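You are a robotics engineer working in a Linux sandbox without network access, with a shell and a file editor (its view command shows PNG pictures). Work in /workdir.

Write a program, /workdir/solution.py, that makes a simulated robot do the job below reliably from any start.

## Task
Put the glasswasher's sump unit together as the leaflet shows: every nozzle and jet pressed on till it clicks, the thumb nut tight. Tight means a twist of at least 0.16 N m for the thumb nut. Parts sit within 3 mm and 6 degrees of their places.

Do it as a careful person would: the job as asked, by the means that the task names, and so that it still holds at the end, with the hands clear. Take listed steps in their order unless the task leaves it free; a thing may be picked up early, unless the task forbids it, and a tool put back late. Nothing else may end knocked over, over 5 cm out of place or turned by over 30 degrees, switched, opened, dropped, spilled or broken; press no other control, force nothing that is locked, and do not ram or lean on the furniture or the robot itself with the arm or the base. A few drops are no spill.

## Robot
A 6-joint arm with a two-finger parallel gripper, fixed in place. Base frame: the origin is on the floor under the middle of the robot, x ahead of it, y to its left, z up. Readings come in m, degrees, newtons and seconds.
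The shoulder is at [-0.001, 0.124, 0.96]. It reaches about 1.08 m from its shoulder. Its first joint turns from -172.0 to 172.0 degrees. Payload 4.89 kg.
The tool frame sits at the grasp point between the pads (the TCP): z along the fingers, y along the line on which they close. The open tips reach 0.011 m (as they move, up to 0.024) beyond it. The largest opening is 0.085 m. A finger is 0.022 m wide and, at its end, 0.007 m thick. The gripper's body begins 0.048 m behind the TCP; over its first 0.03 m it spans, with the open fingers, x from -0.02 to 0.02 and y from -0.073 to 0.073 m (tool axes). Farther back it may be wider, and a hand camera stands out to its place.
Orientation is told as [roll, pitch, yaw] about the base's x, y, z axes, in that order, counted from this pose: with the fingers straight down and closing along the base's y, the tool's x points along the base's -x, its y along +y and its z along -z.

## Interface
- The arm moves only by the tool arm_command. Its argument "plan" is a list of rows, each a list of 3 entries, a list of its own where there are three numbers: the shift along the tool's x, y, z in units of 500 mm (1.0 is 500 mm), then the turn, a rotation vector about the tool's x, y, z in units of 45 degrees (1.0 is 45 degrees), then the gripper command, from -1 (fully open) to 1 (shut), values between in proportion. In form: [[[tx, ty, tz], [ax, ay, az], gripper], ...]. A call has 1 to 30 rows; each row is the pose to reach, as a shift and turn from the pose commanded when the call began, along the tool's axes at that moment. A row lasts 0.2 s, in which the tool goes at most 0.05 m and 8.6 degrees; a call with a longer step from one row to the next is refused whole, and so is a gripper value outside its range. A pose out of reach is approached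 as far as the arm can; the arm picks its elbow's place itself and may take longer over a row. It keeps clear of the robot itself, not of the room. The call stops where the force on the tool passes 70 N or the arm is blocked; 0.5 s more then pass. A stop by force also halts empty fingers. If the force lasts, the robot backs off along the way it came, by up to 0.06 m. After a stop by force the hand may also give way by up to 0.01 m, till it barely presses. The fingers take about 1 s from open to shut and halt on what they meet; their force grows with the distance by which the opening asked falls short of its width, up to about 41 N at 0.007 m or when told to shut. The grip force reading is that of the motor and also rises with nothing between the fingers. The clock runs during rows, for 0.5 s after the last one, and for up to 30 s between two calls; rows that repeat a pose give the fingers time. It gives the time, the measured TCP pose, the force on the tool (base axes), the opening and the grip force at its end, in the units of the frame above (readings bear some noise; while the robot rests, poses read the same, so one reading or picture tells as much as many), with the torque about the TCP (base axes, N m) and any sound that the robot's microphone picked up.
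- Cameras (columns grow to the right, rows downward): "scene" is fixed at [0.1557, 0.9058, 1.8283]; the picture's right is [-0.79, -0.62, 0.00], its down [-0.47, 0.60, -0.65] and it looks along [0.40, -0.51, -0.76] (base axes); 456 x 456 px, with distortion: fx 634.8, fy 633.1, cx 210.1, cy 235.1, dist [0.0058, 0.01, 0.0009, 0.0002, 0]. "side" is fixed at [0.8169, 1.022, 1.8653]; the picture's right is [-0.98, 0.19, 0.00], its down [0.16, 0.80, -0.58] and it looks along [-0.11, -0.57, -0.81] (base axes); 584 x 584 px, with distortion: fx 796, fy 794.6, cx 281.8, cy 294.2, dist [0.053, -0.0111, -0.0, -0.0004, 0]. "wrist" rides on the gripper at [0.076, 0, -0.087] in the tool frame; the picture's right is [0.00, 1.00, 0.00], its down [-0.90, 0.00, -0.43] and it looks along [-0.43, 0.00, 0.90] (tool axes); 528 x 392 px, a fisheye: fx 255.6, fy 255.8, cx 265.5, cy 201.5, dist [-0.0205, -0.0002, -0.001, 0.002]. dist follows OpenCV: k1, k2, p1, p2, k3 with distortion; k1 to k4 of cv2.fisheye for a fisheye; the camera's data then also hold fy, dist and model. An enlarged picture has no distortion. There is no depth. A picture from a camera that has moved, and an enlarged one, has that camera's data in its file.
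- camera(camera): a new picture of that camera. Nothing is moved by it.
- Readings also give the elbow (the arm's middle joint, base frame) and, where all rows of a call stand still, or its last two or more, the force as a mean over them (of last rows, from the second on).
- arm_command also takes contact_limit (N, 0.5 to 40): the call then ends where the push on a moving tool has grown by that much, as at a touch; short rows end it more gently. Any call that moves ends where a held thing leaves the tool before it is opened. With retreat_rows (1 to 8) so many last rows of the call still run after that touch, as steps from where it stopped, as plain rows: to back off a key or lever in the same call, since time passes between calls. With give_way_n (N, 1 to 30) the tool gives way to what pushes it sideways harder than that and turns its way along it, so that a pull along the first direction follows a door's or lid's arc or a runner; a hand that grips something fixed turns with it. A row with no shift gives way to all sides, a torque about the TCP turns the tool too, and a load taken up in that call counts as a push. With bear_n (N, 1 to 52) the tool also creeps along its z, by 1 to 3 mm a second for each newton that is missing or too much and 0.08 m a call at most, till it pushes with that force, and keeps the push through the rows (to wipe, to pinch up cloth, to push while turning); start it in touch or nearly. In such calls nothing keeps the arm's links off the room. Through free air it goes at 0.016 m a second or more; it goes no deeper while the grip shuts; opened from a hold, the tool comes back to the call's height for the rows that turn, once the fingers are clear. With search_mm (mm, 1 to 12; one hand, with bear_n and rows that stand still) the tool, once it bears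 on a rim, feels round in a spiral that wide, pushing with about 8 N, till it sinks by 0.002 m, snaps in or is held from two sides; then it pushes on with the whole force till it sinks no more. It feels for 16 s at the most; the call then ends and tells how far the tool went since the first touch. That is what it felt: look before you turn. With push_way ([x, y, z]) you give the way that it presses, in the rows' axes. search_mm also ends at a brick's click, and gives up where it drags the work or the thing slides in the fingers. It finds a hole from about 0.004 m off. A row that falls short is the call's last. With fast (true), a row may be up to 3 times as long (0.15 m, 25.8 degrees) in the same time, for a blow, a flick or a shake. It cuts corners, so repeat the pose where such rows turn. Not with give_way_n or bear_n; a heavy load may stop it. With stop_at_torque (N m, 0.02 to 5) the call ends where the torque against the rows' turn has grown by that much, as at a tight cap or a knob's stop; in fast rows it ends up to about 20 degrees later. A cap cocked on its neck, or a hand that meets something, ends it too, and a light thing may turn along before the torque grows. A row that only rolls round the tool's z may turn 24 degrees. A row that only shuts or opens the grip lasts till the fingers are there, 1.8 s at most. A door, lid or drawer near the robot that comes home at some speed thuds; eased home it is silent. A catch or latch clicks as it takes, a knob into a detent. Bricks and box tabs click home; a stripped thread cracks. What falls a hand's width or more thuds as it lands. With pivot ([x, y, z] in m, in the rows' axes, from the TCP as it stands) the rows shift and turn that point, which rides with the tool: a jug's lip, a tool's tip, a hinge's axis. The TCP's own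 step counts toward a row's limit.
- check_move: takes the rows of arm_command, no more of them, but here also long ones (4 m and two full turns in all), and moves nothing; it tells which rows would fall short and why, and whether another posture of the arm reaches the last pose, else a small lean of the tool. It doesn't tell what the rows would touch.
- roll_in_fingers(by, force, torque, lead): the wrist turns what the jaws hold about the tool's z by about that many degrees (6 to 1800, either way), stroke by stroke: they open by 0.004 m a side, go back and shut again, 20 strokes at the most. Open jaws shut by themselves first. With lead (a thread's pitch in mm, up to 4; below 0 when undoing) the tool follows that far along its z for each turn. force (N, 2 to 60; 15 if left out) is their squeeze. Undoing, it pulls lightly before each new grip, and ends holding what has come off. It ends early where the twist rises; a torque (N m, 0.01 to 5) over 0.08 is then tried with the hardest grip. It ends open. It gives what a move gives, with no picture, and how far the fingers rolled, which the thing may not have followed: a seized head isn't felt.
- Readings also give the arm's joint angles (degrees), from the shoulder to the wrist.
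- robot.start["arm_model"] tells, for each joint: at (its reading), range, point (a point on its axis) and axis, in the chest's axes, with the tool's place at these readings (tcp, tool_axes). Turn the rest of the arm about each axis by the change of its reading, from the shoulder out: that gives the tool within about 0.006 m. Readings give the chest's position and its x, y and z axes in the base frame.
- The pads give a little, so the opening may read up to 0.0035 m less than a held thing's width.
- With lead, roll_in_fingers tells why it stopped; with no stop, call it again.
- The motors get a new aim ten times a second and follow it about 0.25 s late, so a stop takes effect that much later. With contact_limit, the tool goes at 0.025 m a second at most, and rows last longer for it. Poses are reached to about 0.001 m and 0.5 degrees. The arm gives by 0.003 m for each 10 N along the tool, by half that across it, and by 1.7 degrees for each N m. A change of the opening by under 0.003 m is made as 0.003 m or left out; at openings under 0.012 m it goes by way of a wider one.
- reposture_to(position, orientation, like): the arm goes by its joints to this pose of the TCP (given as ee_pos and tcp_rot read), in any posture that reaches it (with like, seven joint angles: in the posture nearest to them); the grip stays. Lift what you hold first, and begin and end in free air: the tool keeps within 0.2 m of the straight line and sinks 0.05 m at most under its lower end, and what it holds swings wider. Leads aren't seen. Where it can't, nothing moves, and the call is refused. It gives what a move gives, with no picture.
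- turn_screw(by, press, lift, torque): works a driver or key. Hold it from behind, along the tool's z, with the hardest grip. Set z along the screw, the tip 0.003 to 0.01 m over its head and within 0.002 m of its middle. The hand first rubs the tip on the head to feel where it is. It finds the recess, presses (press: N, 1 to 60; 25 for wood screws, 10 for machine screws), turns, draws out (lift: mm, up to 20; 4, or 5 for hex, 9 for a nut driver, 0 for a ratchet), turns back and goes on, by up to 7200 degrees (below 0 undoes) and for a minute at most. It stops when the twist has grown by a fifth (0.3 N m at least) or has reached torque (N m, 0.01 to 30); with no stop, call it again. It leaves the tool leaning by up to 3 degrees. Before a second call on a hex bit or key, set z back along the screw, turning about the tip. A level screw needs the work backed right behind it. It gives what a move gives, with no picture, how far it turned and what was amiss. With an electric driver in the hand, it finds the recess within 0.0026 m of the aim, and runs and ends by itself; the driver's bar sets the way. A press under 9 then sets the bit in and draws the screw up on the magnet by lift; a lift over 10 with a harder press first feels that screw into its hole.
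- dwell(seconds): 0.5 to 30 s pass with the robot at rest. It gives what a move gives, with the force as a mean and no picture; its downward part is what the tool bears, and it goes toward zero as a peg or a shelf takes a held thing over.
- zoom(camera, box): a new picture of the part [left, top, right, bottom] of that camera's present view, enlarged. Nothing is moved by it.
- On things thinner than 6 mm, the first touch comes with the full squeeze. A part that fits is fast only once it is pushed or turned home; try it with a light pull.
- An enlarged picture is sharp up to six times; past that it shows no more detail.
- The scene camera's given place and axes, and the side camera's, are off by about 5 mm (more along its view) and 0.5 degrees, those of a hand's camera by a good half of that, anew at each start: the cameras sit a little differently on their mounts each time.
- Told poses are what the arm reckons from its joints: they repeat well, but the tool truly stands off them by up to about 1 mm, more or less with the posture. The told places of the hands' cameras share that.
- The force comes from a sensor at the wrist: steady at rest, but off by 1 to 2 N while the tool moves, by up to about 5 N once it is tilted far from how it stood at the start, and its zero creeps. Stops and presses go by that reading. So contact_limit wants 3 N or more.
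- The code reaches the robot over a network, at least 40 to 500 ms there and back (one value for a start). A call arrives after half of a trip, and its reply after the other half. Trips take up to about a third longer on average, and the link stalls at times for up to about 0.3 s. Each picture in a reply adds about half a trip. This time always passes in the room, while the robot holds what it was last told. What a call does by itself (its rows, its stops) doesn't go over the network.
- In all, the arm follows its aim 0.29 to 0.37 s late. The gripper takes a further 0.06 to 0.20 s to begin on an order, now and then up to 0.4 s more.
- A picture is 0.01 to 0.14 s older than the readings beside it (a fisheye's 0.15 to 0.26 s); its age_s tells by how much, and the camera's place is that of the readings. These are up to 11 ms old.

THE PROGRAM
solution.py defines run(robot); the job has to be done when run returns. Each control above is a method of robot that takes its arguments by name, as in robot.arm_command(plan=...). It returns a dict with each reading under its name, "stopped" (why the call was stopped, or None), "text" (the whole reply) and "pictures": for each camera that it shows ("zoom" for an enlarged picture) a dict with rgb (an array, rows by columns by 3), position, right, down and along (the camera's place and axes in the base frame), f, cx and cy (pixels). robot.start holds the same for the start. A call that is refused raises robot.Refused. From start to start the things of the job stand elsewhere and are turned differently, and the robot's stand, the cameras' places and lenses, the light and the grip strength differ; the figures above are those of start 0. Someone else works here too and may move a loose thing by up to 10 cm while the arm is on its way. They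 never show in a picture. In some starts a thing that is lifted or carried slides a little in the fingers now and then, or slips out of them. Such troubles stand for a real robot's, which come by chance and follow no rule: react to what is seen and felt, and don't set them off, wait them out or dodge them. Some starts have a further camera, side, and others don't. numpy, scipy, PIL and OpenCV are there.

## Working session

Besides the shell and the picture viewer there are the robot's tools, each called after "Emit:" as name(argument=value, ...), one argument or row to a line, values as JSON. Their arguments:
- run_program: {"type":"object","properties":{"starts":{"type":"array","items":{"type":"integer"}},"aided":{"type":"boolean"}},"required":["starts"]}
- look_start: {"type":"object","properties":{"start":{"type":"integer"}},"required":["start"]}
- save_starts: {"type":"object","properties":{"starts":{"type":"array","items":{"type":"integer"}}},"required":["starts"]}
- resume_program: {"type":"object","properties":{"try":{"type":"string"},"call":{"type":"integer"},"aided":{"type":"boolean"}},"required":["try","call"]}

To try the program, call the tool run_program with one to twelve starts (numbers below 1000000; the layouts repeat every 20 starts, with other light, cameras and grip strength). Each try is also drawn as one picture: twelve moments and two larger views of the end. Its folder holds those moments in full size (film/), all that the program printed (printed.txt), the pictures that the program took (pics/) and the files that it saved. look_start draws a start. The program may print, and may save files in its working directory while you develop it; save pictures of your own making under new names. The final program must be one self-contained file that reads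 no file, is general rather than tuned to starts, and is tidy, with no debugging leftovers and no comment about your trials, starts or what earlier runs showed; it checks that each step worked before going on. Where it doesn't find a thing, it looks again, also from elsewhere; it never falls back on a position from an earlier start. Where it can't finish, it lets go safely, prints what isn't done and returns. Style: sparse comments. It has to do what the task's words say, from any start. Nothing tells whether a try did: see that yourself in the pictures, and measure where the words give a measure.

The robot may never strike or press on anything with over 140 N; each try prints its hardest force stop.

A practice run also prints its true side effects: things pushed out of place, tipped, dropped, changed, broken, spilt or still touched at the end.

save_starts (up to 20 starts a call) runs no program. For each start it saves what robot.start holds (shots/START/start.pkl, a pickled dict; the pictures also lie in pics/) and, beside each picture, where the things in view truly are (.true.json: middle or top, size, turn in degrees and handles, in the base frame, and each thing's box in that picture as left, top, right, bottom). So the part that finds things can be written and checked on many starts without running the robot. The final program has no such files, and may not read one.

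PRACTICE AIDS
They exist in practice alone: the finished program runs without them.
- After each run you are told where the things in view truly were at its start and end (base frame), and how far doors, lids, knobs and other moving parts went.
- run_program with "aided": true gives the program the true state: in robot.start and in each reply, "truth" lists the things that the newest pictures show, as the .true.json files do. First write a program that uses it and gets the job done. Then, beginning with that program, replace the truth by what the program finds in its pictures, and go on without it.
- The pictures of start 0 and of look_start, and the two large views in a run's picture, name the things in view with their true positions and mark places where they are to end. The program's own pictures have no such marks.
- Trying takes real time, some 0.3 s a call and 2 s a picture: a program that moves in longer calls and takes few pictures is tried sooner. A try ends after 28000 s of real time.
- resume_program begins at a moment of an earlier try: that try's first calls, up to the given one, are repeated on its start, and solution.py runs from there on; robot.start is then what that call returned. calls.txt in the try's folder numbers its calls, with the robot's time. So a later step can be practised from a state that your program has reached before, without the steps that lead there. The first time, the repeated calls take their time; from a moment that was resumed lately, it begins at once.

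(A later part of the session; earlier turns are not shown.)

Emit:
run_program(
  starts=[0,21,22,23,25,27,28,33,34,35,37,39],
)

```text
start 0: the program ran to its end; ended at 38 s after 31 calls; force stops 0; side effects: none; picture: runs/007_start0/film.png
truly, at the start (base frame, m): sump plate middle [0.666, 0.241, 0.799], turned -90.0 degrees; fine filter middle [0.775, 0.006, 0.744], turned -90.0 degrees; scrap strainer middle [0.824, 0.201, 0.74], turned -10.0 degrees; overflow pipe middle [0.533, -0.24, 0.745], turned -111.0 degrees; bearing ring middle [0.766, 0.461, 0.736], turned -89.0 degrees; wash arm middle [0.679, 0.593, 0.739], turned -179.0 degrees; spacer bush middle [0.507, 0.227, 0.728], turned 177.0 degrees; rinse arm middle [0.68, 0.525, 0.737], turned -179.0 degrees; bearing ring middle [0.691, 0.459, 0.736], turned -89.0 degrees; wash nozzle middle [0.792, -0.225, 0.728], turned -5.0 degrees; wash nozzle middle [0.489, -0.072, 0.728], turned 21.0 degrees; wash nozzle middle [0.497, 0.13, 0.728], turned 137.0 degrees; wash nozzle middle [0.927, -0.076, 0.728], turned 100.0 degrees; rinse jet middle [0.502, -0.004, 0.728], turned 46.0 degrees; rinse jet middle [0.548, -0.029, 0.734], turned 91.0 degrees; rinse jet middle [0.648, -0.225, 0.728], turned 67.0 degrees
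truly, at the end (base frame, m): sump plate middle [0.666, 0.241, 0.799], turned -90.0 degrees; fine filter middle [0.775, 0.006, 0.744], turned -90.0 degrees; scrap strainer middle [0.824, 0.201, 0.74], turned -10.0 degrees; overflow pipe middle [0.533, -0.24, 0.745], turned -111.0 degrees; bearing ring middle [0.766, 0.461, 0.736], turned -89.0 degrees; wash arm middle [0.679, 0.593, 0.739], turned -179.0 degrees; spacer bush middle [0.507, 0.227, 0.728], turned 177.0 degrees; rinse arm middle [0.68, 0.525, 0.737], turned -179.0 degrees; bearing ring middle [0.691, 0.459, 0.736], turned -89.0 degrees; wash nozzle middle [0.792, -0.225, 0.728], turned -5.0 degrees; wash nozzle middle [0.489, -0.072, 0.728], turned 21.0 degrees; wash nozzle middle [0.497, 0.13, 0.728], turned 137.0 degrees; wash nozzle middle [0.927, -0.076, 0.728], turned 100.0 degrees; rinse jet middle [0.502, -0.004, 0.728], turned 46.0 degrees; rinse jet middle [0.548, -0.029, 0.734], turned 91.0 degrees; rinse jet middle [0.648, -0.225, 0.728], turned 67.0 degrees
[ 1.6 -0.1  0.5 -1.4  0.4 -0.6] [0.6661 0.241  0.7217] 0.16 0.84 True

start 21: the program ran to its end; ended at 35 s after 31 calls; force stops 0; side effects: none; picture: runs/007_start21/film.png
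truly, at the start (base frame, m): sump plate middle [0.704, 0.136, 0.799], turned -88.0 degrees; fine filter middle [0.825, -0.094, 0.744], turned -90.0 degrees; scrap strainer middle [0.825, -0.168, 0.746], turned -90.0 degrees; overflow pipe middle [0.819, -0.232, 0.751], turned -90.0 degrees; bearing ring middle [0.821, 0.35, 0.736], turned -89.0 degrees; wash arm middle [0.733, 0.482, 0.739], turned -179.0 degrees; spacer bush middle [0.552, 0.225, 0.728], turned -87.0 degrees; rinse arm middle [0.734, 0.415, 0.737], turned -179.0 degrees; bearing ring middle [0.746, 0.349, 0.736], turned -89.0 degrees; wash nozzle middle [0.547, -0.154, 0.728], turned 168.0 degrees; wash nozzle middle [0.552, 0.024, 0.728], turned -147.0 degrees; wash nozzle middle [0.547, -0.328, 0.728], turned -59.0 degrees; wash nozzle middle [0.918, -0.295, 0.728], turned -159.0 degrees; rinse jet middle [0.604, -0.331, 0.728], turned 2.0 degrees; rinse jet middle [0.815, -0.358, 0.728], turned 174.0 degrees; rinse jet middle [0.533, -0.015, 0.728], turned -177.0 degrees
truly, at the end (base frame, m): sump plate middle [0.704, 0.136, 0.799], turned -88.0 degrees; fine filter middle [0.825, -0.094, 0.744], turned -90.0 degrees; scrap strainer middle [0.825, -0.168, 0.746], turned -90.0 degrees; overflow pipe middle [0.819, -0.232, 0.751], turned -90.0 degrees; bearing ring middle [0.821, 0.35, 0.736], turned -89.0 degrees; wash arm middle [0.733, 0.482, 0.739], turned -179.0 degrees; spacer bush middle [0.552, 0.225, 0.728], turned -87.0 degrees; rinse arm middle [0.734, 0.415, 0.737], turned -179.0 degrees; bearing ring middle [0.746, 0.349, 0.736], turned -89.0 degrees; wash nozzle middle [0.547, -0.154, 0.728], turned 168.0 degrees; wash nozzle middle [0.552, 0.024, 0.728], turned -147.0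 degrees; wash nozzle middle [0.547, -0.328, 0.728], turned -59.0 degrees; wash nozzle middle [0.918, -0.295, 0.728], turned -159.0 degrees; rinse jet middle [0.604, -0.331, 0.728], turned 2.0 degrees; rinse jet middle [0.815, -0.358, 0.728], turned 174.0 degrees; rinse jet middle [0.533, -0.015, 0.728], turned -177.0 degrees
[ 1.9 -1.9  1.4  5.4 -1.5 -6.8] [0.7042 0.137  0.7191] 0.13 0.86 True

start 22: the program ran to its end; ended at 38 s after 31 calls; force stops 0; side effects: none; picture: runs/007_start22/film.png
truly, at the start (base frame, m): sump plate middle [0.567, 0.034, 0.799], turned -90.0 degrees; fine filter middle [0.675, -0.194, 0.744], turned -90.0 degrees; scrap strainer middle [0.382, -0.293, 0.74], turned -103.0 degrees; overflow pipe middle [0.651, -0.43, 0.745], turned 73.0 degrees; bearing ring middle [0.65, 0.243, 0.736], turned -91.0 degrees; wash arm middle [0.567, 0.379, 0.739], turned 179.0 degrees; spacer bush middle [0.391, 0.006, 0.728], turned -146.0 degrees; rinse arm middle [0.566, 0.311, 0.737], turned 179.0 degrees; bearing ring middle [0.575, 0.244, 0.736], turned -91.0 degrees; wash nozzle middle [0.44, -0.183, 0.734], turned 124.0 degrees; wash nozzle middle [0.581, -0.421, 0.728], turned -37.0 degrees; wash nozzle middle [0.421, 0.064, 0.728], turned -93.0 degrees; wash nozzle middle [0.389, -0.059, 0.728], turned -23.0 degrees; rinse jet middle [0.439, -0.224, 0.734], turned -51.0 degrees; rinse jet middle [0.391, -0.128, 0.728], turned 103.0 degrees; rinse jet middle [0.489, -0.436, 0.728], turned -84.0 degrees
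truly, at the end (base frame, m): sump plate middle [0.567, 0.034, 0.799], turned -90.0 degrees; fine filter middle [0.675, -0.194, 0.744], turned -90.0 degrees; scrap strainer middle [0.382, -0.293, 0.74], turned -103.0 degrees; overflow pipe middle [0.651, -0.43, 0.745], turned 73.0 degrees; bearing ring middle [0.65, 0.243, 0.736], turned -91.0 degrees; wash arm middle [0.567, 0.379, 0.739], turned 179.0 degrees; spacer bush middle [0.391, 0.006, 0.728], turned -146.0 degrees; rinse arm middle [0.566, 0.311, 0.737], turned 179.0 degrees; bearing ring middle [0.575, 0.244, 0.736], turned -91.0 degrees; wash nozzle middle [0.44, -0.183, 0.734], turned 124.0 degrees; wash nozzle middle [0.581, -0.421, 0.728], turned -37.0 degrees; wash nozzle middle [0.421, 0.064, 0.728], turned -93.0 degrees; wash nozzle middle [0.389, -0.059, 0.728], turned -23.0 degrees; rinse jet middle [0.439, -0.224, 0.734], turned -51.0 degrees; rinse jet middle [0.391, -0.128, 0.728], turned 103.0 degrees; rinse jet middle [0.489, -0.436, 0.728], turned -84.0 degrees
[-1.4 -2.2 -3.2 -2.7  4.5  3. ] [0.5668 0.0336 0.7199] 0.11 0.88 True

start 23: the program ran to its end; ended at 44 s after 31 calls; force stops 0; side effects: none; picture: runs/007_start23/film.png
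truly, at the start (base frame, m): sump plate middle [0.617, 0.184, 0.799], turned -90.0 degrees; fine filter middle [0.723, -0.036, 0.744], turned -92.0 degrees; scrap strainer middle [0.721, -0.11, 0.746], turned -92.0 degrees; overflow pipe middle [0.759, -0.261, 0.745], turned -85.0 degrees; bearing ring middle [0.7, 0.402, 0.736], turned -88.0 degrees; wash arm middle [0.619, 0.529, 0.739], turned -172.0 degrees; spacer bush middle [0.46, 0.306, 0.728], turned -68.0 degrees; rinse arm middle [0.612, 0.465, 0.737], turned -178.0 degrees; bearing ring middle [0.625, 0.399, 0.736], turned -88.0 degrees; wash nozzle middle [0.485, -0.127, 0.734], turned -24.0 degrees; wash nozzle middle [0.774, 0.071, 0.728], turned 9.0 degrees; wash nozzle middle [0.899, -0.082, 0.728], turned 67.0 degrees; wash nozzle middle [0.431, -0.138, 0.728], turned 146.0 degrees; rinse jet middle [0.438, -0.025, 0.728], turned -44.0 degrees; rinse jet middle [0.472, 0.076, 0.728], turned -1.0 degrees; rinse jet middle [0.685, -0.272, 0.728], turned -9.0 degrees
truly, at the end (base frame, m): sump plate middle [0.617, 0.184, 0.799], turned -90.0 degrees; fine filter middle [0.723, -0.036, 0.744], turned -92.0 degrees; scrap strainer middle [0.721, -0.11, 0.746], turned -92.0 degrees; overflow pipe middle [0.759, -0.261, 0.745], turned -85.0 degrees; bearing ring middle [0.7, 0.402, 0.736], turned -88.0 degrees; wash arm middle [0.619, 0.529, 0.739], turned -172.0 degrees; spacer bush middle [0.46, 0.306, 0.728], turned -68.0 degrees; rinse arm middle [0.612, 0.465, 0.737], turned -178.0 degrees; bearing ring middle [0.625, 0.399, 0.736], turned -88.0 degrees; wash nozzle middle [0.485, -0.127, 0.734], turned -24.0 degrees; wash nozzle middle [0.774, 0.071, 0.728], turned 9.0 degrees; wash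 nozzle middle [0.899, -0.082, 0.728], turned 67.0 degrees; wash nozzle middle [0.431, -0.138, 0.728], turned 146.0 degrees; rinse jet middle [0.438, -0.025, 0.728], turned -44.0 degrees; rinse jet middle [0.472, 0.076, 0.728], turned -1.0 degrees; rinse jet middle [0.685, -0.272, 0.728], turned -9.0 degrees
[ 1.3 -0.8  2.  -0.7  2.4 -1.7] [0.6171 0.1842 0.7203] 0.17 0.87 True

start 25: the program ran to its end; ended at 37 s after 31 calls; force stops 0; side effects: none; picture: runs/007_start25/film.png
truly, at the start (base frame, m): sump plate middle [0.667, 0.184, 0.799], turned -90.0 degrees; fine filter middle [0.775, -0.044, 0.744], turned -90.0 degrees; scrap strainer middle [0.637, -0.287, 0.74], turned -122.0 degrees; overflow pipe middle [0.889, -0.261, 0.745], turned 167.0 degrees; bearing ring middle [0.758, 0.405, 0.736], turned -88.0 degrees; wash arm middle [0.669, 0.536, 0.739], turned -178.0 degrees; spacer bush middle [0.82, 0.275, 0.728], turned -159.0 degrees; rinse arm middle [0.671, 0.468, 0.737], turned -178.0 degrees; bearing ring middle [0.683, 0.403, 0.736], turned -88.0 degrees; wash nozzle middle [0.757, -0.275, 0.728], turned 3.0 degrees; wash nozzle middle [0.875, -0.19, 0.728], turned 31.0 degrees; wash nozzle middle [0.491, 0.147, 0.728], turned 10.0 degrees; wash nozzle middle [0.481, -0.242, 0.728], turned 66.0 degrees; rinse jet middle [0.482, -0.126, 0.728], turned 161.0 degrees; rinse jet middle [0.539, -0.294, 0.728], turned -81.0 degrees; rinse jet middle [0.819, 0.188, 0.728], turned -121.0 degrees
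truly, at the end (base frame, m): sump plate middle [0.667, 0.184, 0.799], turned -90.0 degrees; fine filter middle [0.775, -0.044, 0.744], turned -90.0 degrees; scrap strainer middle [0.637, -0.287, 0.74], turned -122.0 degrees; overflow pipe middle [0.889, -0.261, 0.745], turned 167.0 degrees; bearing ring middle [0.758, 0.405, 0.736], turned -88.0 degrees; wash arm middle [0.669, 0.536, 0.739], turned -178.0 degrees; spacer bush middle [0.82, 0.275, 0.728], turned -159.0 degrees; rinse arm middle [0.671, 0.468, 0.737], turned -178.0 degrees; bearing ring middle [0.683, 0.403, 0.736], turned -88.0 degrees; wash nozzle middle [0.757, -0.275, 0.728], turned 3.0 degrees; wash nozzle middle [0.875, -0.19, 0.728], turned 31.0 degrees; wash nozzle middle [0.491, 0.147, 0.728], turned 10.0 degrees; wash nozzle middle [0.481, -0.242, 0.728], turned 66.0 degrees; rinse jet middle [0.482, -0.126, 0.728], turned 161.0 degrees; rinse jet middle [0.539, -0.294, 0.728], turned -81.0 degrees; rinse jet middle [0.819, 0.188, 0.728], turned -121.0 degrees
[ 4.2 -0.6 -5.3 -0.6 -3.   1.5] [0.6672 0.1842 0.7206] 0.06 0.79 True

start 27: the program ran to its end; ended at 36 s after 31 calls; force stops 0; side effects: none; picture: runs/007_start27/film.png
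truly, at the start (base frame, m): sump plate middle [0.617, 0.134, 0.799], turned -90.0 degrees; fine filter middle [0.725, -0.094, 0.744], turned -90.0 degrees; scrap strainer middle [0.634, -0.328, 0.74], turned 22.0 degrees; overflow pipe middle [0.762, 0.102, 0.745], turned -17.0 degrees; bearing ring middle [0.698, 0.359, 0.736], turned -87.0 degrees; wash arm middle [0.606, 0.488, 0.739], turned -177.0 degrees; spacer bush middle [0.746, 0.379, 0.734], turned -67.0 degrees; rinse arm middle [0.61, 0.42, 0.737], turned -177.0 degrees; bearing ring middle [0.623, 0.355, 0.736], turned -87.0 degrees; wash nozzle middle [0.819, -0.21, 0.728], turned 138.0 degrees; wash nozzle middle [0.458, 0.012, 0.728], turned -173.0 degrees; wash nozzle middle [0.441, -0.148, 0.728], turned 139.0 degrees; wash nozzle middle [0.475, -0.316, 0.728], turned 172.0 degrees; rinse jet middle [0.523, -0.37, 0.728], turned -63.0 degrees; rinse jet middle [0.508, -0.196, 0.734], turned 136.0 degrees; rinse jet middle [0.479, 0.052, 0.728], turned 178.0 degrees
truly, at the end (base frame, m): sump plate middle [0.617, 0.134, 0.799], turned -90.0 degrees; fine filter middle [0.725, -0.094, 0.744], turned -90.0 degrees; scrap strainer middle [0.634, -0.328, 0.74], turned 22.0 degrees; overflow pipe middle [0.762, 0.102, 0.745], turned -17.0 degrees; bearing ring middle [0.698, 0.359, 0.736], turned -87.0 degrees; wash arm middle [0.606, 0.488, 0.739], turned -177.0 degrees; spacer bush middle [0.746, 0.379, 0.734], turned -67.0 degrees; rinse arm middle [0.61, 0.42, 0.737], turned -177.0 degrees; bearing ring middle [0.623, 0.355, 0.736], turned -87.0 degrees; wash nozzle middle [0.819, -0.21, 0.728], turned 138.0 degrees; wash nozzle middle [0.458, 0.012, 0.728], turned -173.0 degrees; wash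 nozzle middle [0.441, -0.148, 0.728], turned 139.0 degrees; wash nozzle middle [0.475, -0.316, 0.728], turned 172.0 degrees; rinse jet middle [0.523, -0.37, 0.728], turned -63.0 degrees; rinse jet middle [0.508, -0.196, 0.734], turned 136.0 degrees; rinse jet middle [0.479, 0.052, 0.728], turned 178.0 degrees
[ 2.9 -0.1  3.3 -0.9  0.4 -1.4] [0.6173 0.1339 0.7199] 0.1 0.87 True

start 28: the program ran to its end; ended at 36 s after 31 calls; force stops 0; side effects: none; picture: runs/007_start28/film.png
truly, at the start (base frame, m): sump plate middle [0.686, -0.402, 0.799], turned -135.0 degrees; fine filter middle [0.592, -0.634, 0.744], turned -135.0 degrees; scrap strainer middle [0.633, -0.833, 0.74], turned 164.0 degrees; overflow pipe middle [0.377, -0.768, 0.745], turned 26.0 degrees; bearing ring middle [0.891, -0.313, 0.736], turned -135.0 degrees; wash arm middle [0.925, -0.158, 0.739], turned 135.0 degrees; spacer bush middle [0.726, -0.179, 0.734], turned -85.0 degrees; rinse arm middle [0.877, -0.206, 0.737], turned 135.0 degrees; bearing ring middle [0.838, -0.26, 0.736], turned -135.0 degrees; wash nozzle middle [0.742, -0.555, 0.728], turned -130.0 degrees; wash nozzle middle [0.626, -0.244, 0.728], turned 69.0 degrees; wash nozzle middle [0.451, -0.378, 0.728], turned 8.0 degrees; wash nozzle middle [0.297, -0.719, 0.728], turned 11.0 degrees; rinse jet middle [0.817, -0.477, 0.728], turned -2.0 degrees; rinse jet middle [0.422, -0.404, 0.728], turned -36.0 degrees; rinse jet middle [0.242, -0.654, 0.728], turned 50.0 degrees
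truly, at the end (base frame, m): sump plate middle [0.686, -0.402, 0.799], turned -135.0 degrees; fine filter middle [0.592, -0.634, 0.744], turned -135.0 degrees; scrap strainer middle [0.633, -0.833, 0.74], turned 164.0 degrees; overflow pipe middle [0.377, -0.768, 0.745], turned 26.0 degrees; bearing ring middle [0.891, -0.313, 0.736], turned -135.0 degrees; wash arm middle [0.925, -0.158, 0.739], turned 135.0 degrees; spacer bush middle [0.726, -0.179, 0.734], turned -85.0 degrees; rinse arm middle [0.877, -0.206, 0.737], turned 135.0 degrees; bearing ring middle [0.838, -0.26, 0.736], turned -135.0 degrees; wash nozzle middle [0.742, -0.555, 0.728], turned -130.0 degrees; wash nozzle middle [0.626, -0.244, 0.728], turned 69.0 degrees; wash nozzle middle [0.451, -0.378, 0.728], turned 8.0 degrees; wash nozzle middle [0.297, -0.719, 0.728], turned 11.0 degrees; rinse jet middle [0.817, -0.477, 0.728], turned -2.0 degrees; rinse jet middle [0.422, -0.404, 0.728], turned -36.0 degrees; rinse jet middle [0.242, -0.654, 0.728], turned 50.0 degrees
[-2.5  0.1  8.9 -8.2 -3.5 -3.6] [ 0.6856 -0.402   0.72  ] 0.1 0.75 True

start 33: the program ran to its end; ended at 45 s after 31 calls; force stops 0; side effects: none; picture: runs/007_start33/film.png
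truly, at the start (base frame, m): sump plate middle [0.556, -0.051, 0.799], turned -90.0 degrees; fine filter middle [0.675, -0.294, 0.744], turned -90.0 degrees; scrap strainer middle [0.614, -0.539, 0.74], turned -111.0 degrees; overflow pipe middle [0.399, -0.333, 0.745], turned 154.0 degrees; bearing ring middle [0.687, 0.166, 0.736], turned -88.0 degrees; wash arm middle [0.596, 0.296, 0.739], turned -178.0 degrees; spacer bush middle [0.473, 0.128, 0.734], turned -131.0 degrees; rinse arm middle [0.599, 0.228, 0.737], turned -178.0 degrees; bearing ring middle [0.612, 0.162, 0.736], turned -88.0 degrees; wash nozzle middle [0.745, -0.003, 0.728], turned 157.0 degrees; wash nozzle middle [0.742, -0.088, 0.728], turned -104.0 degrees; wash nozzle middle [0.414, -0.185, 0.728], turned -19.0 degrees; wash nozzle middle [0.79, -0.5, 0.728], turned -42.0 degrees; rinse jet middle [0.835, -0.354, 0.728], turned 163.0 degrees; rinse jet middle [0.383, -0.096, 0.728], turned 79.0 degrees; rinse jet middle [0.458, -0.433, 0.734], turned 17.0 degrees
truly, at the end (base frame, m): sump plate middle [0.556, -0.051, 0.799], turned -90.0 degrees; fine filter middle [0.675, -0.294, 0.744], turned -90.0 degrees; scrap strainer middle [0.614, -0.539, 0.74], turned -111.0 degrees; overflow pipe middle [0.399, -0.333, 0.745], turned 154.0 degrees; bearing ring middle [0.687, 0.166, 0.736], turned -88.0 degrees; wash arm middle [0.596, 0.296, 0.739], turned -178.0 degrees; spacer bush middle [0.473, 0.128, 0.734], turned -131.0 degrees; rinse arm middle [0.599, 0.228, 0.737], turned -178.0 degrees; bearing ring middle [0.612, 0.162, 0.736], turned -88.0 degrees; wash nozzle middle [0.745, -0.003, 0.728], turned 157.0 degrees; wash nozzle middle [0.742, -0.088, 0.728], turned -104.0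 degrees; wash nozzle middle [0.414, -0.185, 0.728], turned -19.0 degrees; wash nozzle middle [0.79, -0.5, 0.728], turned -42.0 degrees; rinse jet middle [0.835, -0.354, 0.728], turned 163.0 degrees; rinse jet middle [0.383, -0.096, 0.728], turned 79.0 degrees; rinse jet middle [0.458, -0.433, 0.734], turned 17.0 degrees
[-2.7 -1.5  1.9 -2.6 -1.  -4.2] [ 0.5552 -0.0507  0.7191] 0.12 0.82 True

start 34: the program ran to its end; ended at 37 s after 31 calls; force stops 0; side effects: none; picture: runs/007_start34/film.png
truly, at the start (base frame, m): sump plate middle [0.748, 0.194, 0.799], turned -93.0 degrees; fine filter middle [0.875, -0.044, 0.744], turned -90.0 degrees; scrap strainer middle [0.974, -0.258, 0.74], turned 1.0 degrees; overflow pipe middle [0.684, -0.268, 0.745], turned -95.0 degrees; bearing ring middle [0.868, 0.409, 0.736], turned -91.0 degrees; wash arm middle [0.786, 0.545, 0.739], turned 179.0 degrees; spacer bush middle [0.91, 0.292, 0.728], turned -48.0 degrees; rinse arm middle [0.785, 0.477, 0.737], turned 179.0 degrees; bearing ring middle [0.793, 0.41, 0.736], turned -91.0 degrees; wash nozzle middle [0.65, -0.084, 0.734], turned 92.0 degrees; wash nozzle middle [0.593, -0.043, 0.728], turned -65.0 degrees; wash nozzle middle [0.58, -0.088, 0.728], turned 89.0 degrees; wash nozzle middle [0.648, -0.147, 0.734], turned 100.0 degrees; rinse jet middle [0.608, 0.305, 0.728], turned 151.0 degrees; rinse jet middle [0.944, 0.169, 0.728], turned -145.0 degrees; rinse jet middle [0.59, -0.127, 0.728], turned 20.0 degrees
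truly, at the end (base frame, m): sump plate middle [0.748, 0.194, 0.799], turned -93.0 degrees; fine filter middle [0.875, -0.044, 0.744], turned -90.0 degrees; scrap strainer middle [0.974, -0.258, 0.74], turned 1.0 degrees; overflow pipe middle [0.684, -0.268, 0.745], turned -95.0 degrees; bearing ring middle [0.868, 0.409, 0.736], turned -91.0 degrees; wash arm middle [0.786, 0.545, 0.739], turned 179.0 degrees; spacer bush middle [0.91, 0.292, 0.728], turned -48.0 degrees; rinse arm middle [0.785, 0.477, 0.737], turned 179.0 degrees; bearing ring middle [0.793, 0.41, 0.736], turned -91.0 degrees; wash nozzle middle [0.65, -0.084, 0.734], turned 92.0 degrees; wash nozzle middle [0.593, -0.043, 0.728], turned -65.0 degrees; wash nozzle middle [0.58, -0.088, 0.728], turned 89.0 degrees; wash nozzle middle [0.648, -0.147, 0.734], turned 100.0 degrees; rinse jet middle [0.608, 0.305, 0.728], turned 151.0 degrees; rinse jet middle [0.944, 0.169, 0.728], turned -145.0 degrees; rinse jet middle [0.59, -0.127, 0.728], turned 20.0 degrees
[-1.7 -1.5  0.8  3.  -2.8 -1.2] [0.7477 0.1933 0.7202] 0.09 0.89 [True, True, True, True, True, True, True, True, True, True, True, True, True, False]

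start 35: the program ran to its end; ended at 43 s after 31 calls; force stops 0; side effects: none; picture: runs/007_start35/film.png
truly, at the start (base frame, m): sump plate middle [0.496, -0.377, 0.799], turned -135.0 degrees; fine filter middle [0.411, -0.614, 0.744], turned -135.0 degrees; scrap strainer middle [0.111, -0.653, 0.74], turned -157.0 degrees; overflow pipe middle [0.309, -0.708, 0.751], turned -135.0 degrees; bearing ring middle [0.699, -0.278, 0.736], turned -137.0 degrees; wash arm middle [0.74, -0.125, 0.739], turned 133.0 degrees; spacer bush middle [0.368, -0.273, 0.728], turned -49.0 degrees; rinse arm middle [0.69, -0.171, 0.737], turned 133.0 degrees; bearing ring middle [0.648, -0.223, 0.736], turned -137.0 degrees; wash nozzle middle [0.094, -0.537, 0.728], turned 161.0 degrees; wash nozzle middle [0.56, -0.548, 0.728], turned 108.0 degrees; wash nozzle middle [0.214, -0.497, 0.734], turned 44.0 degrees; wash nozzle middle [0.252, -0.812, 0.728], turned -98.0 degrees; rinse jet middle [0.295, -0.373, 0.728], turned 79.0 degrees; rinse jet middle [0.2, -0.766, 0.728], turned 115.0 degrees; rinse jet middle [0.172, -0.488, 0.728], turned -158.0 degrees
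truly, at the end (base frame, m): sump plate middle [0.496, -0.377, 0.799], turned -135.0 degrees; fine filter middle [0.411, -0.614, 0.744], turned -135.0 degrees; scrap strainer middle [0.111, -0.653, 0.74], turned -157.0 degrees; overflow pipe middle [0.309, -0.708, 0.751], turned -135.0 degrees; bearing ring middle [0.699, -0.278, 0.736], turned -137.0 degrees; wash arm middle [0.74, -0.125, 0.739], turned 133.0 degrees; spacer bush middle [0.368, -0.273, 0.728], turned -49.0 degrees; rinse arm middle [0.69, -0.171, 0.737], turned 133.0 degrees; bearing ring middle [0.648, -0.223, 0.736], turned -137.0 degrees; wash nozzle middle [0.094, -0.537, 0.728], turned 161.0 degrees; wash nozzle middle [0.56, -0.548, 0.728], turned 108.0 degrees; wash nozzle middle [0.214, -0.497, 0.734], turned 44.0 degrees; wash nozzle middle [0.252, -0.812, 0.728], turned -98.0 degrees; rinse jet middle [0.295, -0.373, 0.728], turned 79.0 degrees; rinse jet middle [0.2, -0.766, 0.728], turned 115.0 degrees; rinse jet middle [0.172, -0.488, 0.728], turned -158.0 degrees
[-0.  -2.5 -3.  -1.6  1.9  2.1] [ 0.4956 -0.3768  0.7197] 0.06 0.81 True

start 37: the program ran to its end; ended at 45 s after 31 calls; force stops 0; side effects: none; picture: runs/007_start37/film.png
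truly, at the start (base frame, m): sump plate middle [0.667, 0.034, 0.799], turned -90.0 degrees; fine filter middle [0.775, -0.194, 0.744], turned -90.0 degrees; scrap strainer middle [0.659, -0.424, 0.74], turned -34.0 degrees; overflow pipe middle [0.769, -0.332, 0.751], turned -90.0 degrees; bearing ring middle [0.754, 0.254, 0.736], turned -86.0 degrees; wash arm middle [0.66, 0.382, 0.739], turned -176.0 degrees; spacer bush middle [0.745, 0.46, 0.728], turned -153.0 degrees; rinse arm middle [0.665, 0.314, 0.737], turned -176.0 degrees; bearing ring middle [0.679, 0.249, 0.736], turned -86.0 degrees; wash nozzle middle [0.484, 0.03, 0.728], turned 159.0 degrees; wash nozzle middle [0.532, -0.002, 0.728], turned 20.0 degrees; wash nozzle middle [0.49, -0.041, 0.728], turned 59.0 degrees; wash nozzle middle [0.504, -0.194, 0.728], turned -47.0 degrees; rinse jet middle [0.865, 0.039, 0.728], turned 100.0 degrees; rinse jet middle [0.503, -0.085, 0.728], turned -62.0 degrees; rinse jet middle [0.491, -0.296, 0.728], turned 19.0 degrees
truly, at the end (base frame, m): sump plate middle [0.667, 0.034, 0.799], turned -90.0 degrees; fine filter middle [0.775, -0.194, 0.744], turned -90.0 degrees; scrap strainer middle [0.659, -0.424, 0.74], turned -34.0 degrees; overflow pipe middle [0.769, -0.332, 0.751], turned -90.0 degrees; bearing ring middle [0.754, 0.254, 0.736], turned -86.0 degrees; wash arm middle [0.66, 0.382, 0.739], turned -176.0 degrees; spacer bush middle [0.745, 0.46, 0.728], turned -153.0 degrees; rinse arm middle [0.665, 0.314, 0.737], turned -176.0 degrees; bearing ring middle [0.679, 0.249, 0.736], turned -86.0 degrees; wash nozzle middle [0.484, 0.03, 0.728], turned 159.0 degrees; wash nozzle middle [0.532, -0.002, 0.728], turned 20.0 degrees; wash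 nozzle middle [0.49, -0.041, 0.728], turned 59.0 degrees; wash nozzle middle [0.504, -0.194, 0.728], turned -47.0 degrees; rinse jet middle [0.865, 0.039, 0.728], turned 100.0 degrees; rinse jet middle [0.503, -0.085, 0.728], turned -62.0 degrees; rinse jet middle [0.491, -0.296, 0.728], turned 19.0 degrees
[ 0.5 -2.4  0.  -1.4 -2.5  5.1] [0.667  0.034  0.7198] 0.09 0.88 True

start 39: the program ran to its end; ended at 39 s after 31 calls; force stops 0; side effects: none; picture: runs/007_start39/film.png
truly, at the start (base frame, m): sump plate middle [0.603, -0.256, 0.799], turned -136.0 degrees; fine filter middle [0.517, -0.508, 0.744], turned -135.0 degrees; scrap strainer middle [0.465, -0.561, 0.746], turned -135.0 degrees; overflow pipe middle [0.289, -0.595, 0.745], turned -114.0 degrees; bearing ring middle [0.827, -0.179, 0.736], turned -135.0 degrees; wash arm middle [0.862, -0.024, 0.739], turned 135.0 degrees; spacer bush middle [0.473, -0.15, 0.728], turned 103.0 degrees; rinse arm middle [0.814, -0.073, 0.737], turned 135.0 degrees; bearing ring middle [0.774, -0.126, 0.736], turned -135.0 degrees; wash nozzle middle [0.52, -0.707, 0.728], turned 88.0 degrees; wash nozzle middle [0.162, -0.452, 0.728], turned 126.0 degrees; wash nozzle middle [0.391, -0.23, 0.728], turned 43.0 degrees; wash nozzle middle [0.245, -0.455, 0.734], turned 145.0 degrees; rinse jet middle [0.675, -0.392, 0.728], turned -30.0 degrees; rinse jet middle [0.726, -0.41, 0.728], turned -27.0 degrees; rinse jet middle [0.278, -0.428, 0.734], turned 133.0 degrees
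truly, at the end (base frame, m): sump plate middle [0.603, -0.256, 0.799], turned -136.0 degrees; fine filter middle [0.517, -0.508, 0.744], turned -135.0 degrees; scrap strainer middle [0.465, -0.561, 0.746], turned -135.0 degrees; overflow pipe middle [0.289, -0.595, 0.745], turned -114.0 degrees; bearing ring middle [0.827, -0.179, 0.736], turned -135.0 degrees; wash arm middle [0.862, -0.024, 0.739], turned 135.0 degrees; spacer bush middle [0.473, -0.15, 0.728], turned 103.0 degrees; rinse arm middle [0.814, -0.073, 0.737], turned 135.0 degrees; bearing ring middle [0.774, -0.126, 0.736], turned -135.0 degrees; wash nozzle middle [0.52, -0.707, 0.728], turned 88.0 degrees; wash nozzle middle [0.162, -0.452, 0.728], turned 126.0 degrees; wash nozzle middle [0.391, -0.23, 0.728], turned 43.0 degrees; wash nozzle middle [0.245, -0.455, 0.734], turned 145.0 degrees; rinse jet middle [0.675, -0.392, 0.728], turned -30.0 degrees; rinse jet middle [0.726, -0.41, 0.728], turned -27.0 degrees; rinse jet middle [0.278, -0.428, 0.734], turned 133.0 degrees
[-5.1 -2.2  0.   3.5 -3.8  6.2] [ 0.603  -0.2556  0.7194] 0.07 0.9 True
```

```bash
cd /workdir && ls -la . src dev && cat dev/build.sh && cat src/a_base.py src/b_shapes.py src/c_view.py
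```

```text
.:
total 64
drwxr-xr-x  9 agent agent  4096 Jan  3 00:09 .
drwxr-xr-x 22 root  root   4096 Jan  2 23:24 ..
drwxr-xr-x  2 agent agent  4096 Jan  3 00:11 __pycache__
drwxr-xr-x  2 agent agent  4096 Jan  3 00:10 dev
drwxr-xr-x  2 agent agent  4096 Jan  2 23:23 pics
drwxr-xr-x 20 agent agent  4096 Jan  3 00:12 runs
drwxr-xr-x 22 agent agent  4096 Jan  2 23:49 shots
-rw-r--r--  1 agent agent 25527 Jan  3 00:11 solution.py
drwxr-xr-x  2 agent agent  4096 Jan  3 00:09 src
drwxr-xr-x  3 agent agent  4096 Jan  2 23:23 start0

dev:
total 22796
drwxr-xr-x 2 agent agent    4096 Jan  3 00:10 .
drwxr-xr-x 9 agent agent    4096 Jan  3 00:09 ..
-rw-r--r-- 1 agent agent 1976544 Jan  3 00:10 a.png
-rw-r--r-- 1 agent agent 2359932 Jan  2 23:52 b.png
-rw-r--r-- 1 agent agent    2112 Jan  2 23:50 base.py
-rwxr-xr-x 1 agent agent      92 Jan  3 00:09 build.sh
-rw-r--r-- 1 agent agent    2125 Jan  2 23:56 geo.py
-rw-r--r-- 1 agent agent     753 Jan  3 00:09 lib.py
-rw-r--r-- 1 agent agent    2848 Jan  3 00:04 prof.py
-rw-r--r-- 1 agent agent 4100758 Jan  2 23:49 scene0.png
-rw-r--r-- 1 agent agent 2679723 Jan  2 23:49 scene1.png
-rw-r--r-- 1 agent agent     816 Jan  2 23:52 sheet.py
-rw-r--r-- 1 agent agent 4229198 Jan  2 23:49 side0.png
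-rw-r--r-- 1 agent agent 2817464 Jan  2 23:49 side1.png
-rw-r--r-- 1 agent agent     144 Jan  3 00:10 t.py
-rw-r--r-- 1 agent agent    2767 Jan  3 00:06 t2.py
-rw-r--r-- 1 agent agent     823 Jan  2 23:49 truth.py
-rw-r--r-- 1 agent agent    1709 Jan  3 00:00 vis.py
-rw-r--r-- 1 agent agent 3048296 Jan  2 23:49 wrist0.png
-rw-r--r-- 1 agent agent 2056885 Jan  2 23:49 wrist1.png
-rw-r--r-- 1 agent agent    1567 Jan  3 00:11 x_survey.py

src:
total 44
drwxr-xr-x 2 agent agent 4096 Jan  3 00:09 .
drwxr-xr-x 9 agent agent 4096 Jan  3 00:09 ..
-rw-r--r-- 1 agent agent 1193 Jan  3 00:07 a_base.py
-rw-r--r-- 1 agent agent 5653 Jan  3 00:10 b_shapes.py
-rw-r--r-- 1 agent agent 2627 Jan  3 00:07 c_view.py
-rw-r--r-- 1 agent agent 6890 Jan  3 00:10 d_fit.py
-rw-r--r-- 1 agent agent 1133 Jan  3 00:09 e_room.py
-rw-r--r-- 1 agent agent 6464 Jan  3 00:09 f_arm.py
#!/bin/bash
cd /workdir; cat src/*.py "$@" > solution.py; python3 -m py_compile solution.py
"""Assembles the glasswasher's sump unit in the order of its leaflet."""
from dataclasses import dataclass

import cv2
import numpy as np
from scipy import ndimage
from scipy.optimize import least_squares
from scipy.spatial.transform import Rotation

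MM = 1e-3
UP = np.array([0.0, 0.0, 1.0])


class Failed(Exception):
    """A step that can't be finished."""


class Retry(Exception):
    """A step that has to begin again with a new look."""


def unit(v):
    return v / np.maximum(np.linalg.norm(v, axis=-1, keepdims=True), 1e-12)


def turn(vector):
    return Rotation.from_rotvec(vector).as_matrix()


def level(yaw):
    return turn(UP * np.radians(yaw))


def heading(v):
    return np.degrees(np.arctan2(v[1], v[0]))


def wrap(angle, period=360):
    return (angle + period / 2) % period - period / 2


def apart(a, b):
    return float(np.hypot(a[0] - b[0], a[1] - b[1]))


def tilt(axes):
    return float(np.degrees(np.arccos(np.clip(axes[2, 2], -1, 1))))


def hand_axes(yaw, lean=0.0):
    """Fingers down, camera behind them as seen along yaw; lean tips the wrist to the camera's side."""
    return level(yaw) @ turn([0, -np.radians(lean), 0]) @ np.diag([-1.0, 1.0, -1.0])


class Lathe:
    """A solid of revolution: its outline as (radius, height) in mm, about an upright axis at (x, y)."""

    def __init__(self, profile, x=0.0, y=0.0, lowest=0.0):
        self.profile = np.array(profile, float) * MM
        self.origin = np.array([x, y, 0.0]) * MM
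        self.lowest = lowest * MM
        cells = np.round(self.profile * 1e4).astype(np.int32)
        body = np.zeros(cells.max(0)[::-1] + 3, np.uint8)
        cv2.fillPoly(body, [cells + [0, 1]], 1)
        self.body = cv2.erode(body, np.ones((3, 3)))

    def edges(self, eye):
        """Points and tangents of the rims and flanks that are visible from eye."""
        eye = eye - self.origin
        points, tangents = [], []
        for r, z in self.profile:
            if r > 0:
                a = np.linspace(0, 2 * np.pi, int(np.clip(r / MM * 6, 24, 56)), endpoint=False)
                points.append(np.c_[r * np.cos(a), r * np.sin(a), z + 0 * a])
                tangents.append(np.c_[-np.sin(a), np.cos(a), 0 * a])
        for (r0, z0), (r1, z1) in zip(self.profile, self.profile[1:]):
            if z0 - z1 > 3.5 * MM:
                cosine = (r0 + (r1 - r0) * (eye[2] - z0) / (z1 - z0)) / max(np.hypot(*eye[:2]), 1e-9)
                for side in (-1, 1) if abs(cosine) < 0.8 else ():
                    a = np.arctan2(eye[1], eye[0]) + side * np.arccos(cosine)
                    ends = np.outer([r0, r1], [np.cos(a), np.sin(a), 0]) + np.outer([z0, z1], UP)
                    line = np.linspace(*ends, int((z0 - z1) / MM) + 2)[1:-1]
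                    points.append(line)
                    tangents.append(np.tile(unit(ends[1] - ends[0]), (len(line), 1)))
        points, tangents = np.vstack(points), np.vstack(tangents)
        way = points[:, None] + unit(eye - points)[:, None] * np.geomspace(0.5 * MM, 0.1, 48)[:, None]
        rows = np.clip(way[..., 2] * 1e4 + 1.5, 0, self.body.shape[0] - 1).astype(int)
        columns = np.clip(np.hypot(way[..., 0], way[..., 1]) * 1e4 + 0.5, 0, self.body.shape[1] - 1).astype(int)
        visible = ~self.body[rows, columns].any(1) & (points[:, 2] >= self.lowest)
        return points[visible] + self.origin, tangents[visible]


def sleeve(radius, height, lowest=0.0):
    return Lathe([(8.5, 1.2), (8.5, height - 1.25), (9.75, height), (radius - 0.65, height),
                  (radius, height - 0.65), (radius, 0.65)], lowest=lowest)


def peg(x, radius, hole, top):
    return Lathe([(0, top), (hole, top), (radius, top - 1.25), (radius, top - 8), (0, top - 8)], x, lowest=top - 2)


def socket(hole, bore, seat):
    return Lathe([(0, 22), (hole, 22), (bore, 22), (bore, 33.7), (bore + 2, 35.8), (bore + 4.1, 35.6),
                  (bore + 4.5, 18), (0, 18)], *seat[:2] / MM, lowest=20)


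PLATE_HALF = (0.105, 0.14)
PLATE_TOP, SOCKET_FLOOR, SOCKET_RIM, SHOULDER, SHAFT_END, SPINDLE_TOP = 0.018, 0.022, 0.036, 0.076, 0.146, 0.158
FILTER_SEAT, PIPE_SEAT = np.array([-0.05, 0.085, 0.0]), np.array([-0.05, -0.085, 0.0])
FILTER_SOCKET, PIPE_SOCKET = [socket(20.3, 25.6, FILTER_SEAT)], [socket(11.4, 16.6, PIPE_SEAT)]
SPINDLE = [Lathe([(0, 157.6), (3.6, 157.6), (5, 155.8), (5, 146), (6.5, 146), (8, 144.4), (8, 76), (0, 76)],
                 lowest=122)]
PLATE = FILTER_SOCKET + PIPE_SOCKET + SPINDLE
WASH_PEGS, RINSE_PEGS = (-115, -60, 60, 115), (-108, -55, 55, 108)
TRAY_FLOOR, TRAY_RIM = 0.006, 0.018


@dataclass(frozen=True, eq=False)
class Kind:
    """A kind of part; the fingers take it where it is width wide, their tips hold_at above its foot."""
    name: str
    count: int
    colour: str
    radius: float
    height: float
    width: float
    hold_at: float
    shape: list
    pegs: tuple = ()


PIPE = Kind("overflow pipe", 1, "black", 0.016, 0.05, 0.032, 0.022,
            [Lathe([(12.5, 0), (12.5, 48.8), (14.8, 50), (16, 47.8), (16, 2)], lowest=1)])
FILTER = Kind("fine filter", 1, "blue", 0.025, 0.036, 0.05, 0.018,
              [Lathe([(21.7, 0), (21.7, 34.6), (22.9, 36), (24.95, 35.3), (25, 1.5)], lowest=1)])
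STRAINER = Kind("scrap strainer", 1, "grey", 0.025, 0.04, 0.012, 0.028,
                [Lathe([(0, 40), (4.8, 40), (6, 38.8), (6, 26), (25, 26), (25, 24), (21, 23), (21, 0), (0, 0)],
                       lowest=25)])
RING = Kind("bearing ring", 2, "white", 0.016, 0.005, 0.032, -0.001, [sleeve(16, 5)])
WASH_ARM = Kind("wash arm", 1, "grey", 0.0205, 0.0244, 0.041, 0.01,
                [sleeve(20.45, 24.4, 18)] + [peg(x, 5, 3.1, 26.1) for x in WASH_PEGS], WASH_PEGS)
NOZZLE = Kind("wash nozzle", 4, "yellow", 0.01, 0.016, 0.0195, 0.002,
              [Lathe([(0, 16.2), (2.9, 16.2), (7, 16), (9.65, 12), (9.65, 0), (0, 0)])])
BUSH = Kind("spacer bush", 1, "brass", 0.013, 0.016, 0.026, 0.003, [sleeve(12.95, 16)])
RINSE_ARM = Kind("rinse arm", 1, "white", 0.0155, 0.02, 0.031, 0.004,
                 [sleeve(15.5, 20, 14)] + [peg(x, 3.5, 1.6, 22.1) for x in RINSE_PEGS], RINSE_PEGS)
NUT = Kind("thumb nut", 1, "black", 0.017, 0.02, 0.033, 0.004,
           [Lathe([(0, 20), (14, 20), (16.6, 16.9), (16.6, 0), (0, 0)])])
JET = Kind("rinse jet", 4, "red", 0.0075, 0.016, 0.0145, 0.002,
           [Lathe([(0, 16.2), (1.4, 16.2), (4.5, 16), (7.2, 12), (7.2, 0), (0, 0)])])
KINDS = (PIPE, FILTER, STRAINER, RING, WASH_ARM, NOZZLE, BUSH, RINSE_ARM, NUT, JET)


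@dataclass(eq=False)
class Pose:
    """The middle of a thing's foot, its axes as columns, and the share of its edges that a picture bore out."""
    at: np.ndarray
    axes: np.ndarray
    quality: float = 0.0

    def point(self, offset):
        return self.at + np.asarray(offset) @ self.axes.T

    def shifted(self, offset):
        return Pose(self.point(offset), self.axes, self.quality)


class View:
    """A picture with its camera; mount corrects the told place and axes of the hand camera."""

    def __init__(self, picture, mount=np.zeros(6)):
        self.picture = picture
        self.rgb = np.ascontiguousarray(picture["rgb"])
        self.smooth = cv2.GaussianBlur(self.rgb.astype(np.float32), (0, 0), 1.0)
        self.focal = np.array([picture["f"], picture.get("fy", picture["f"])])
        self.middle = np.array([picture["cx"], picture["cy"]])
        self.told = Rotation.from_matrix([picture[k] for k in ("right", "down", "along")]).as_matrix()
        self.remount(mount)

    def remount(self, mount):
        self.axes = turn(mount[3:]) @ self.told
        self.eye = np.asarray(self.picture["position"]) + mount[:3] @ self.told

    def project(self, points):
        v = (points - self.eye) @ self.axes.T
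        k = self.picture.get("dist")
        if self.picture.get("model") == "fisheye":
            t = np.arctan2(np.linalg.norm(v[..., :2], axis=-1), v[..., 2])[..., None]
            xy = unit(v[..., :2]) * t * np.polyval([*k[::-1], 1], t * t)
        else:
            xy = v[..., :2] / np.maximum(v[..., 2:], 1e-3)
            if k is not None:
                xy = xy * np.polyval([k[1], k[0], 1], np.minimum((xy * xy).sum(-1, keepdims=True), 1))
        return self.middle + self.focal * xy

    def ray(self, pixel):
        return np.append((pixel - self.middle) / self.focal, 1) @ self.axes

    def at_height(self, ray, z):
        return self.eye + ray * (z - self.eye[2]) / ray[2]

    def shows(self, pixels, margin=2):
        return ((pixels >= margin) & (pixels < np.array(self.rgb.shape[1::-1]) - 1 - margin)).all(-1)

    def colours(self, points):
        return sample(self.smooth, self.project(points))


def sample(image, pixels):
    where = np.asarray(pixels, np.float32)
    values = cv2.remap(image, where if where.ndim == 3 else where[None], None, cv2.INTER_LINEAR,
                       borderMode=cv2.BORDER_REPLICATE)
    return values if where.ndim == 3 else values[0]


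def grid(centre, axes, half_x, half_y, step):
    x, y = np.meshgrid(np.arange(-half_x, half_x, step), np.arange(-half_y, half_y, step), indexing="ij")
    return centre + x[..., None] * axes[:, 0] + y[..., None] * axes[:, 1]


def hsv(rgb):
    """Hue in degrees, saturation from 0 to 1, and brightness."""
    rgb = np.asarray(rgb, np.float32)
    return np.moveaxis(cv2.cvtColor(rgb.reshape(-1, 1, 3), cv2.COLOR_RGB2HSV).reshape(rgb.shape), -1, 0)


def is_green(rgb):
    hue, saturation, value = hsv(rgb)
    return (hue > 95) & (hue < 175) & (saturation > 0.2) & (value > 25)
```

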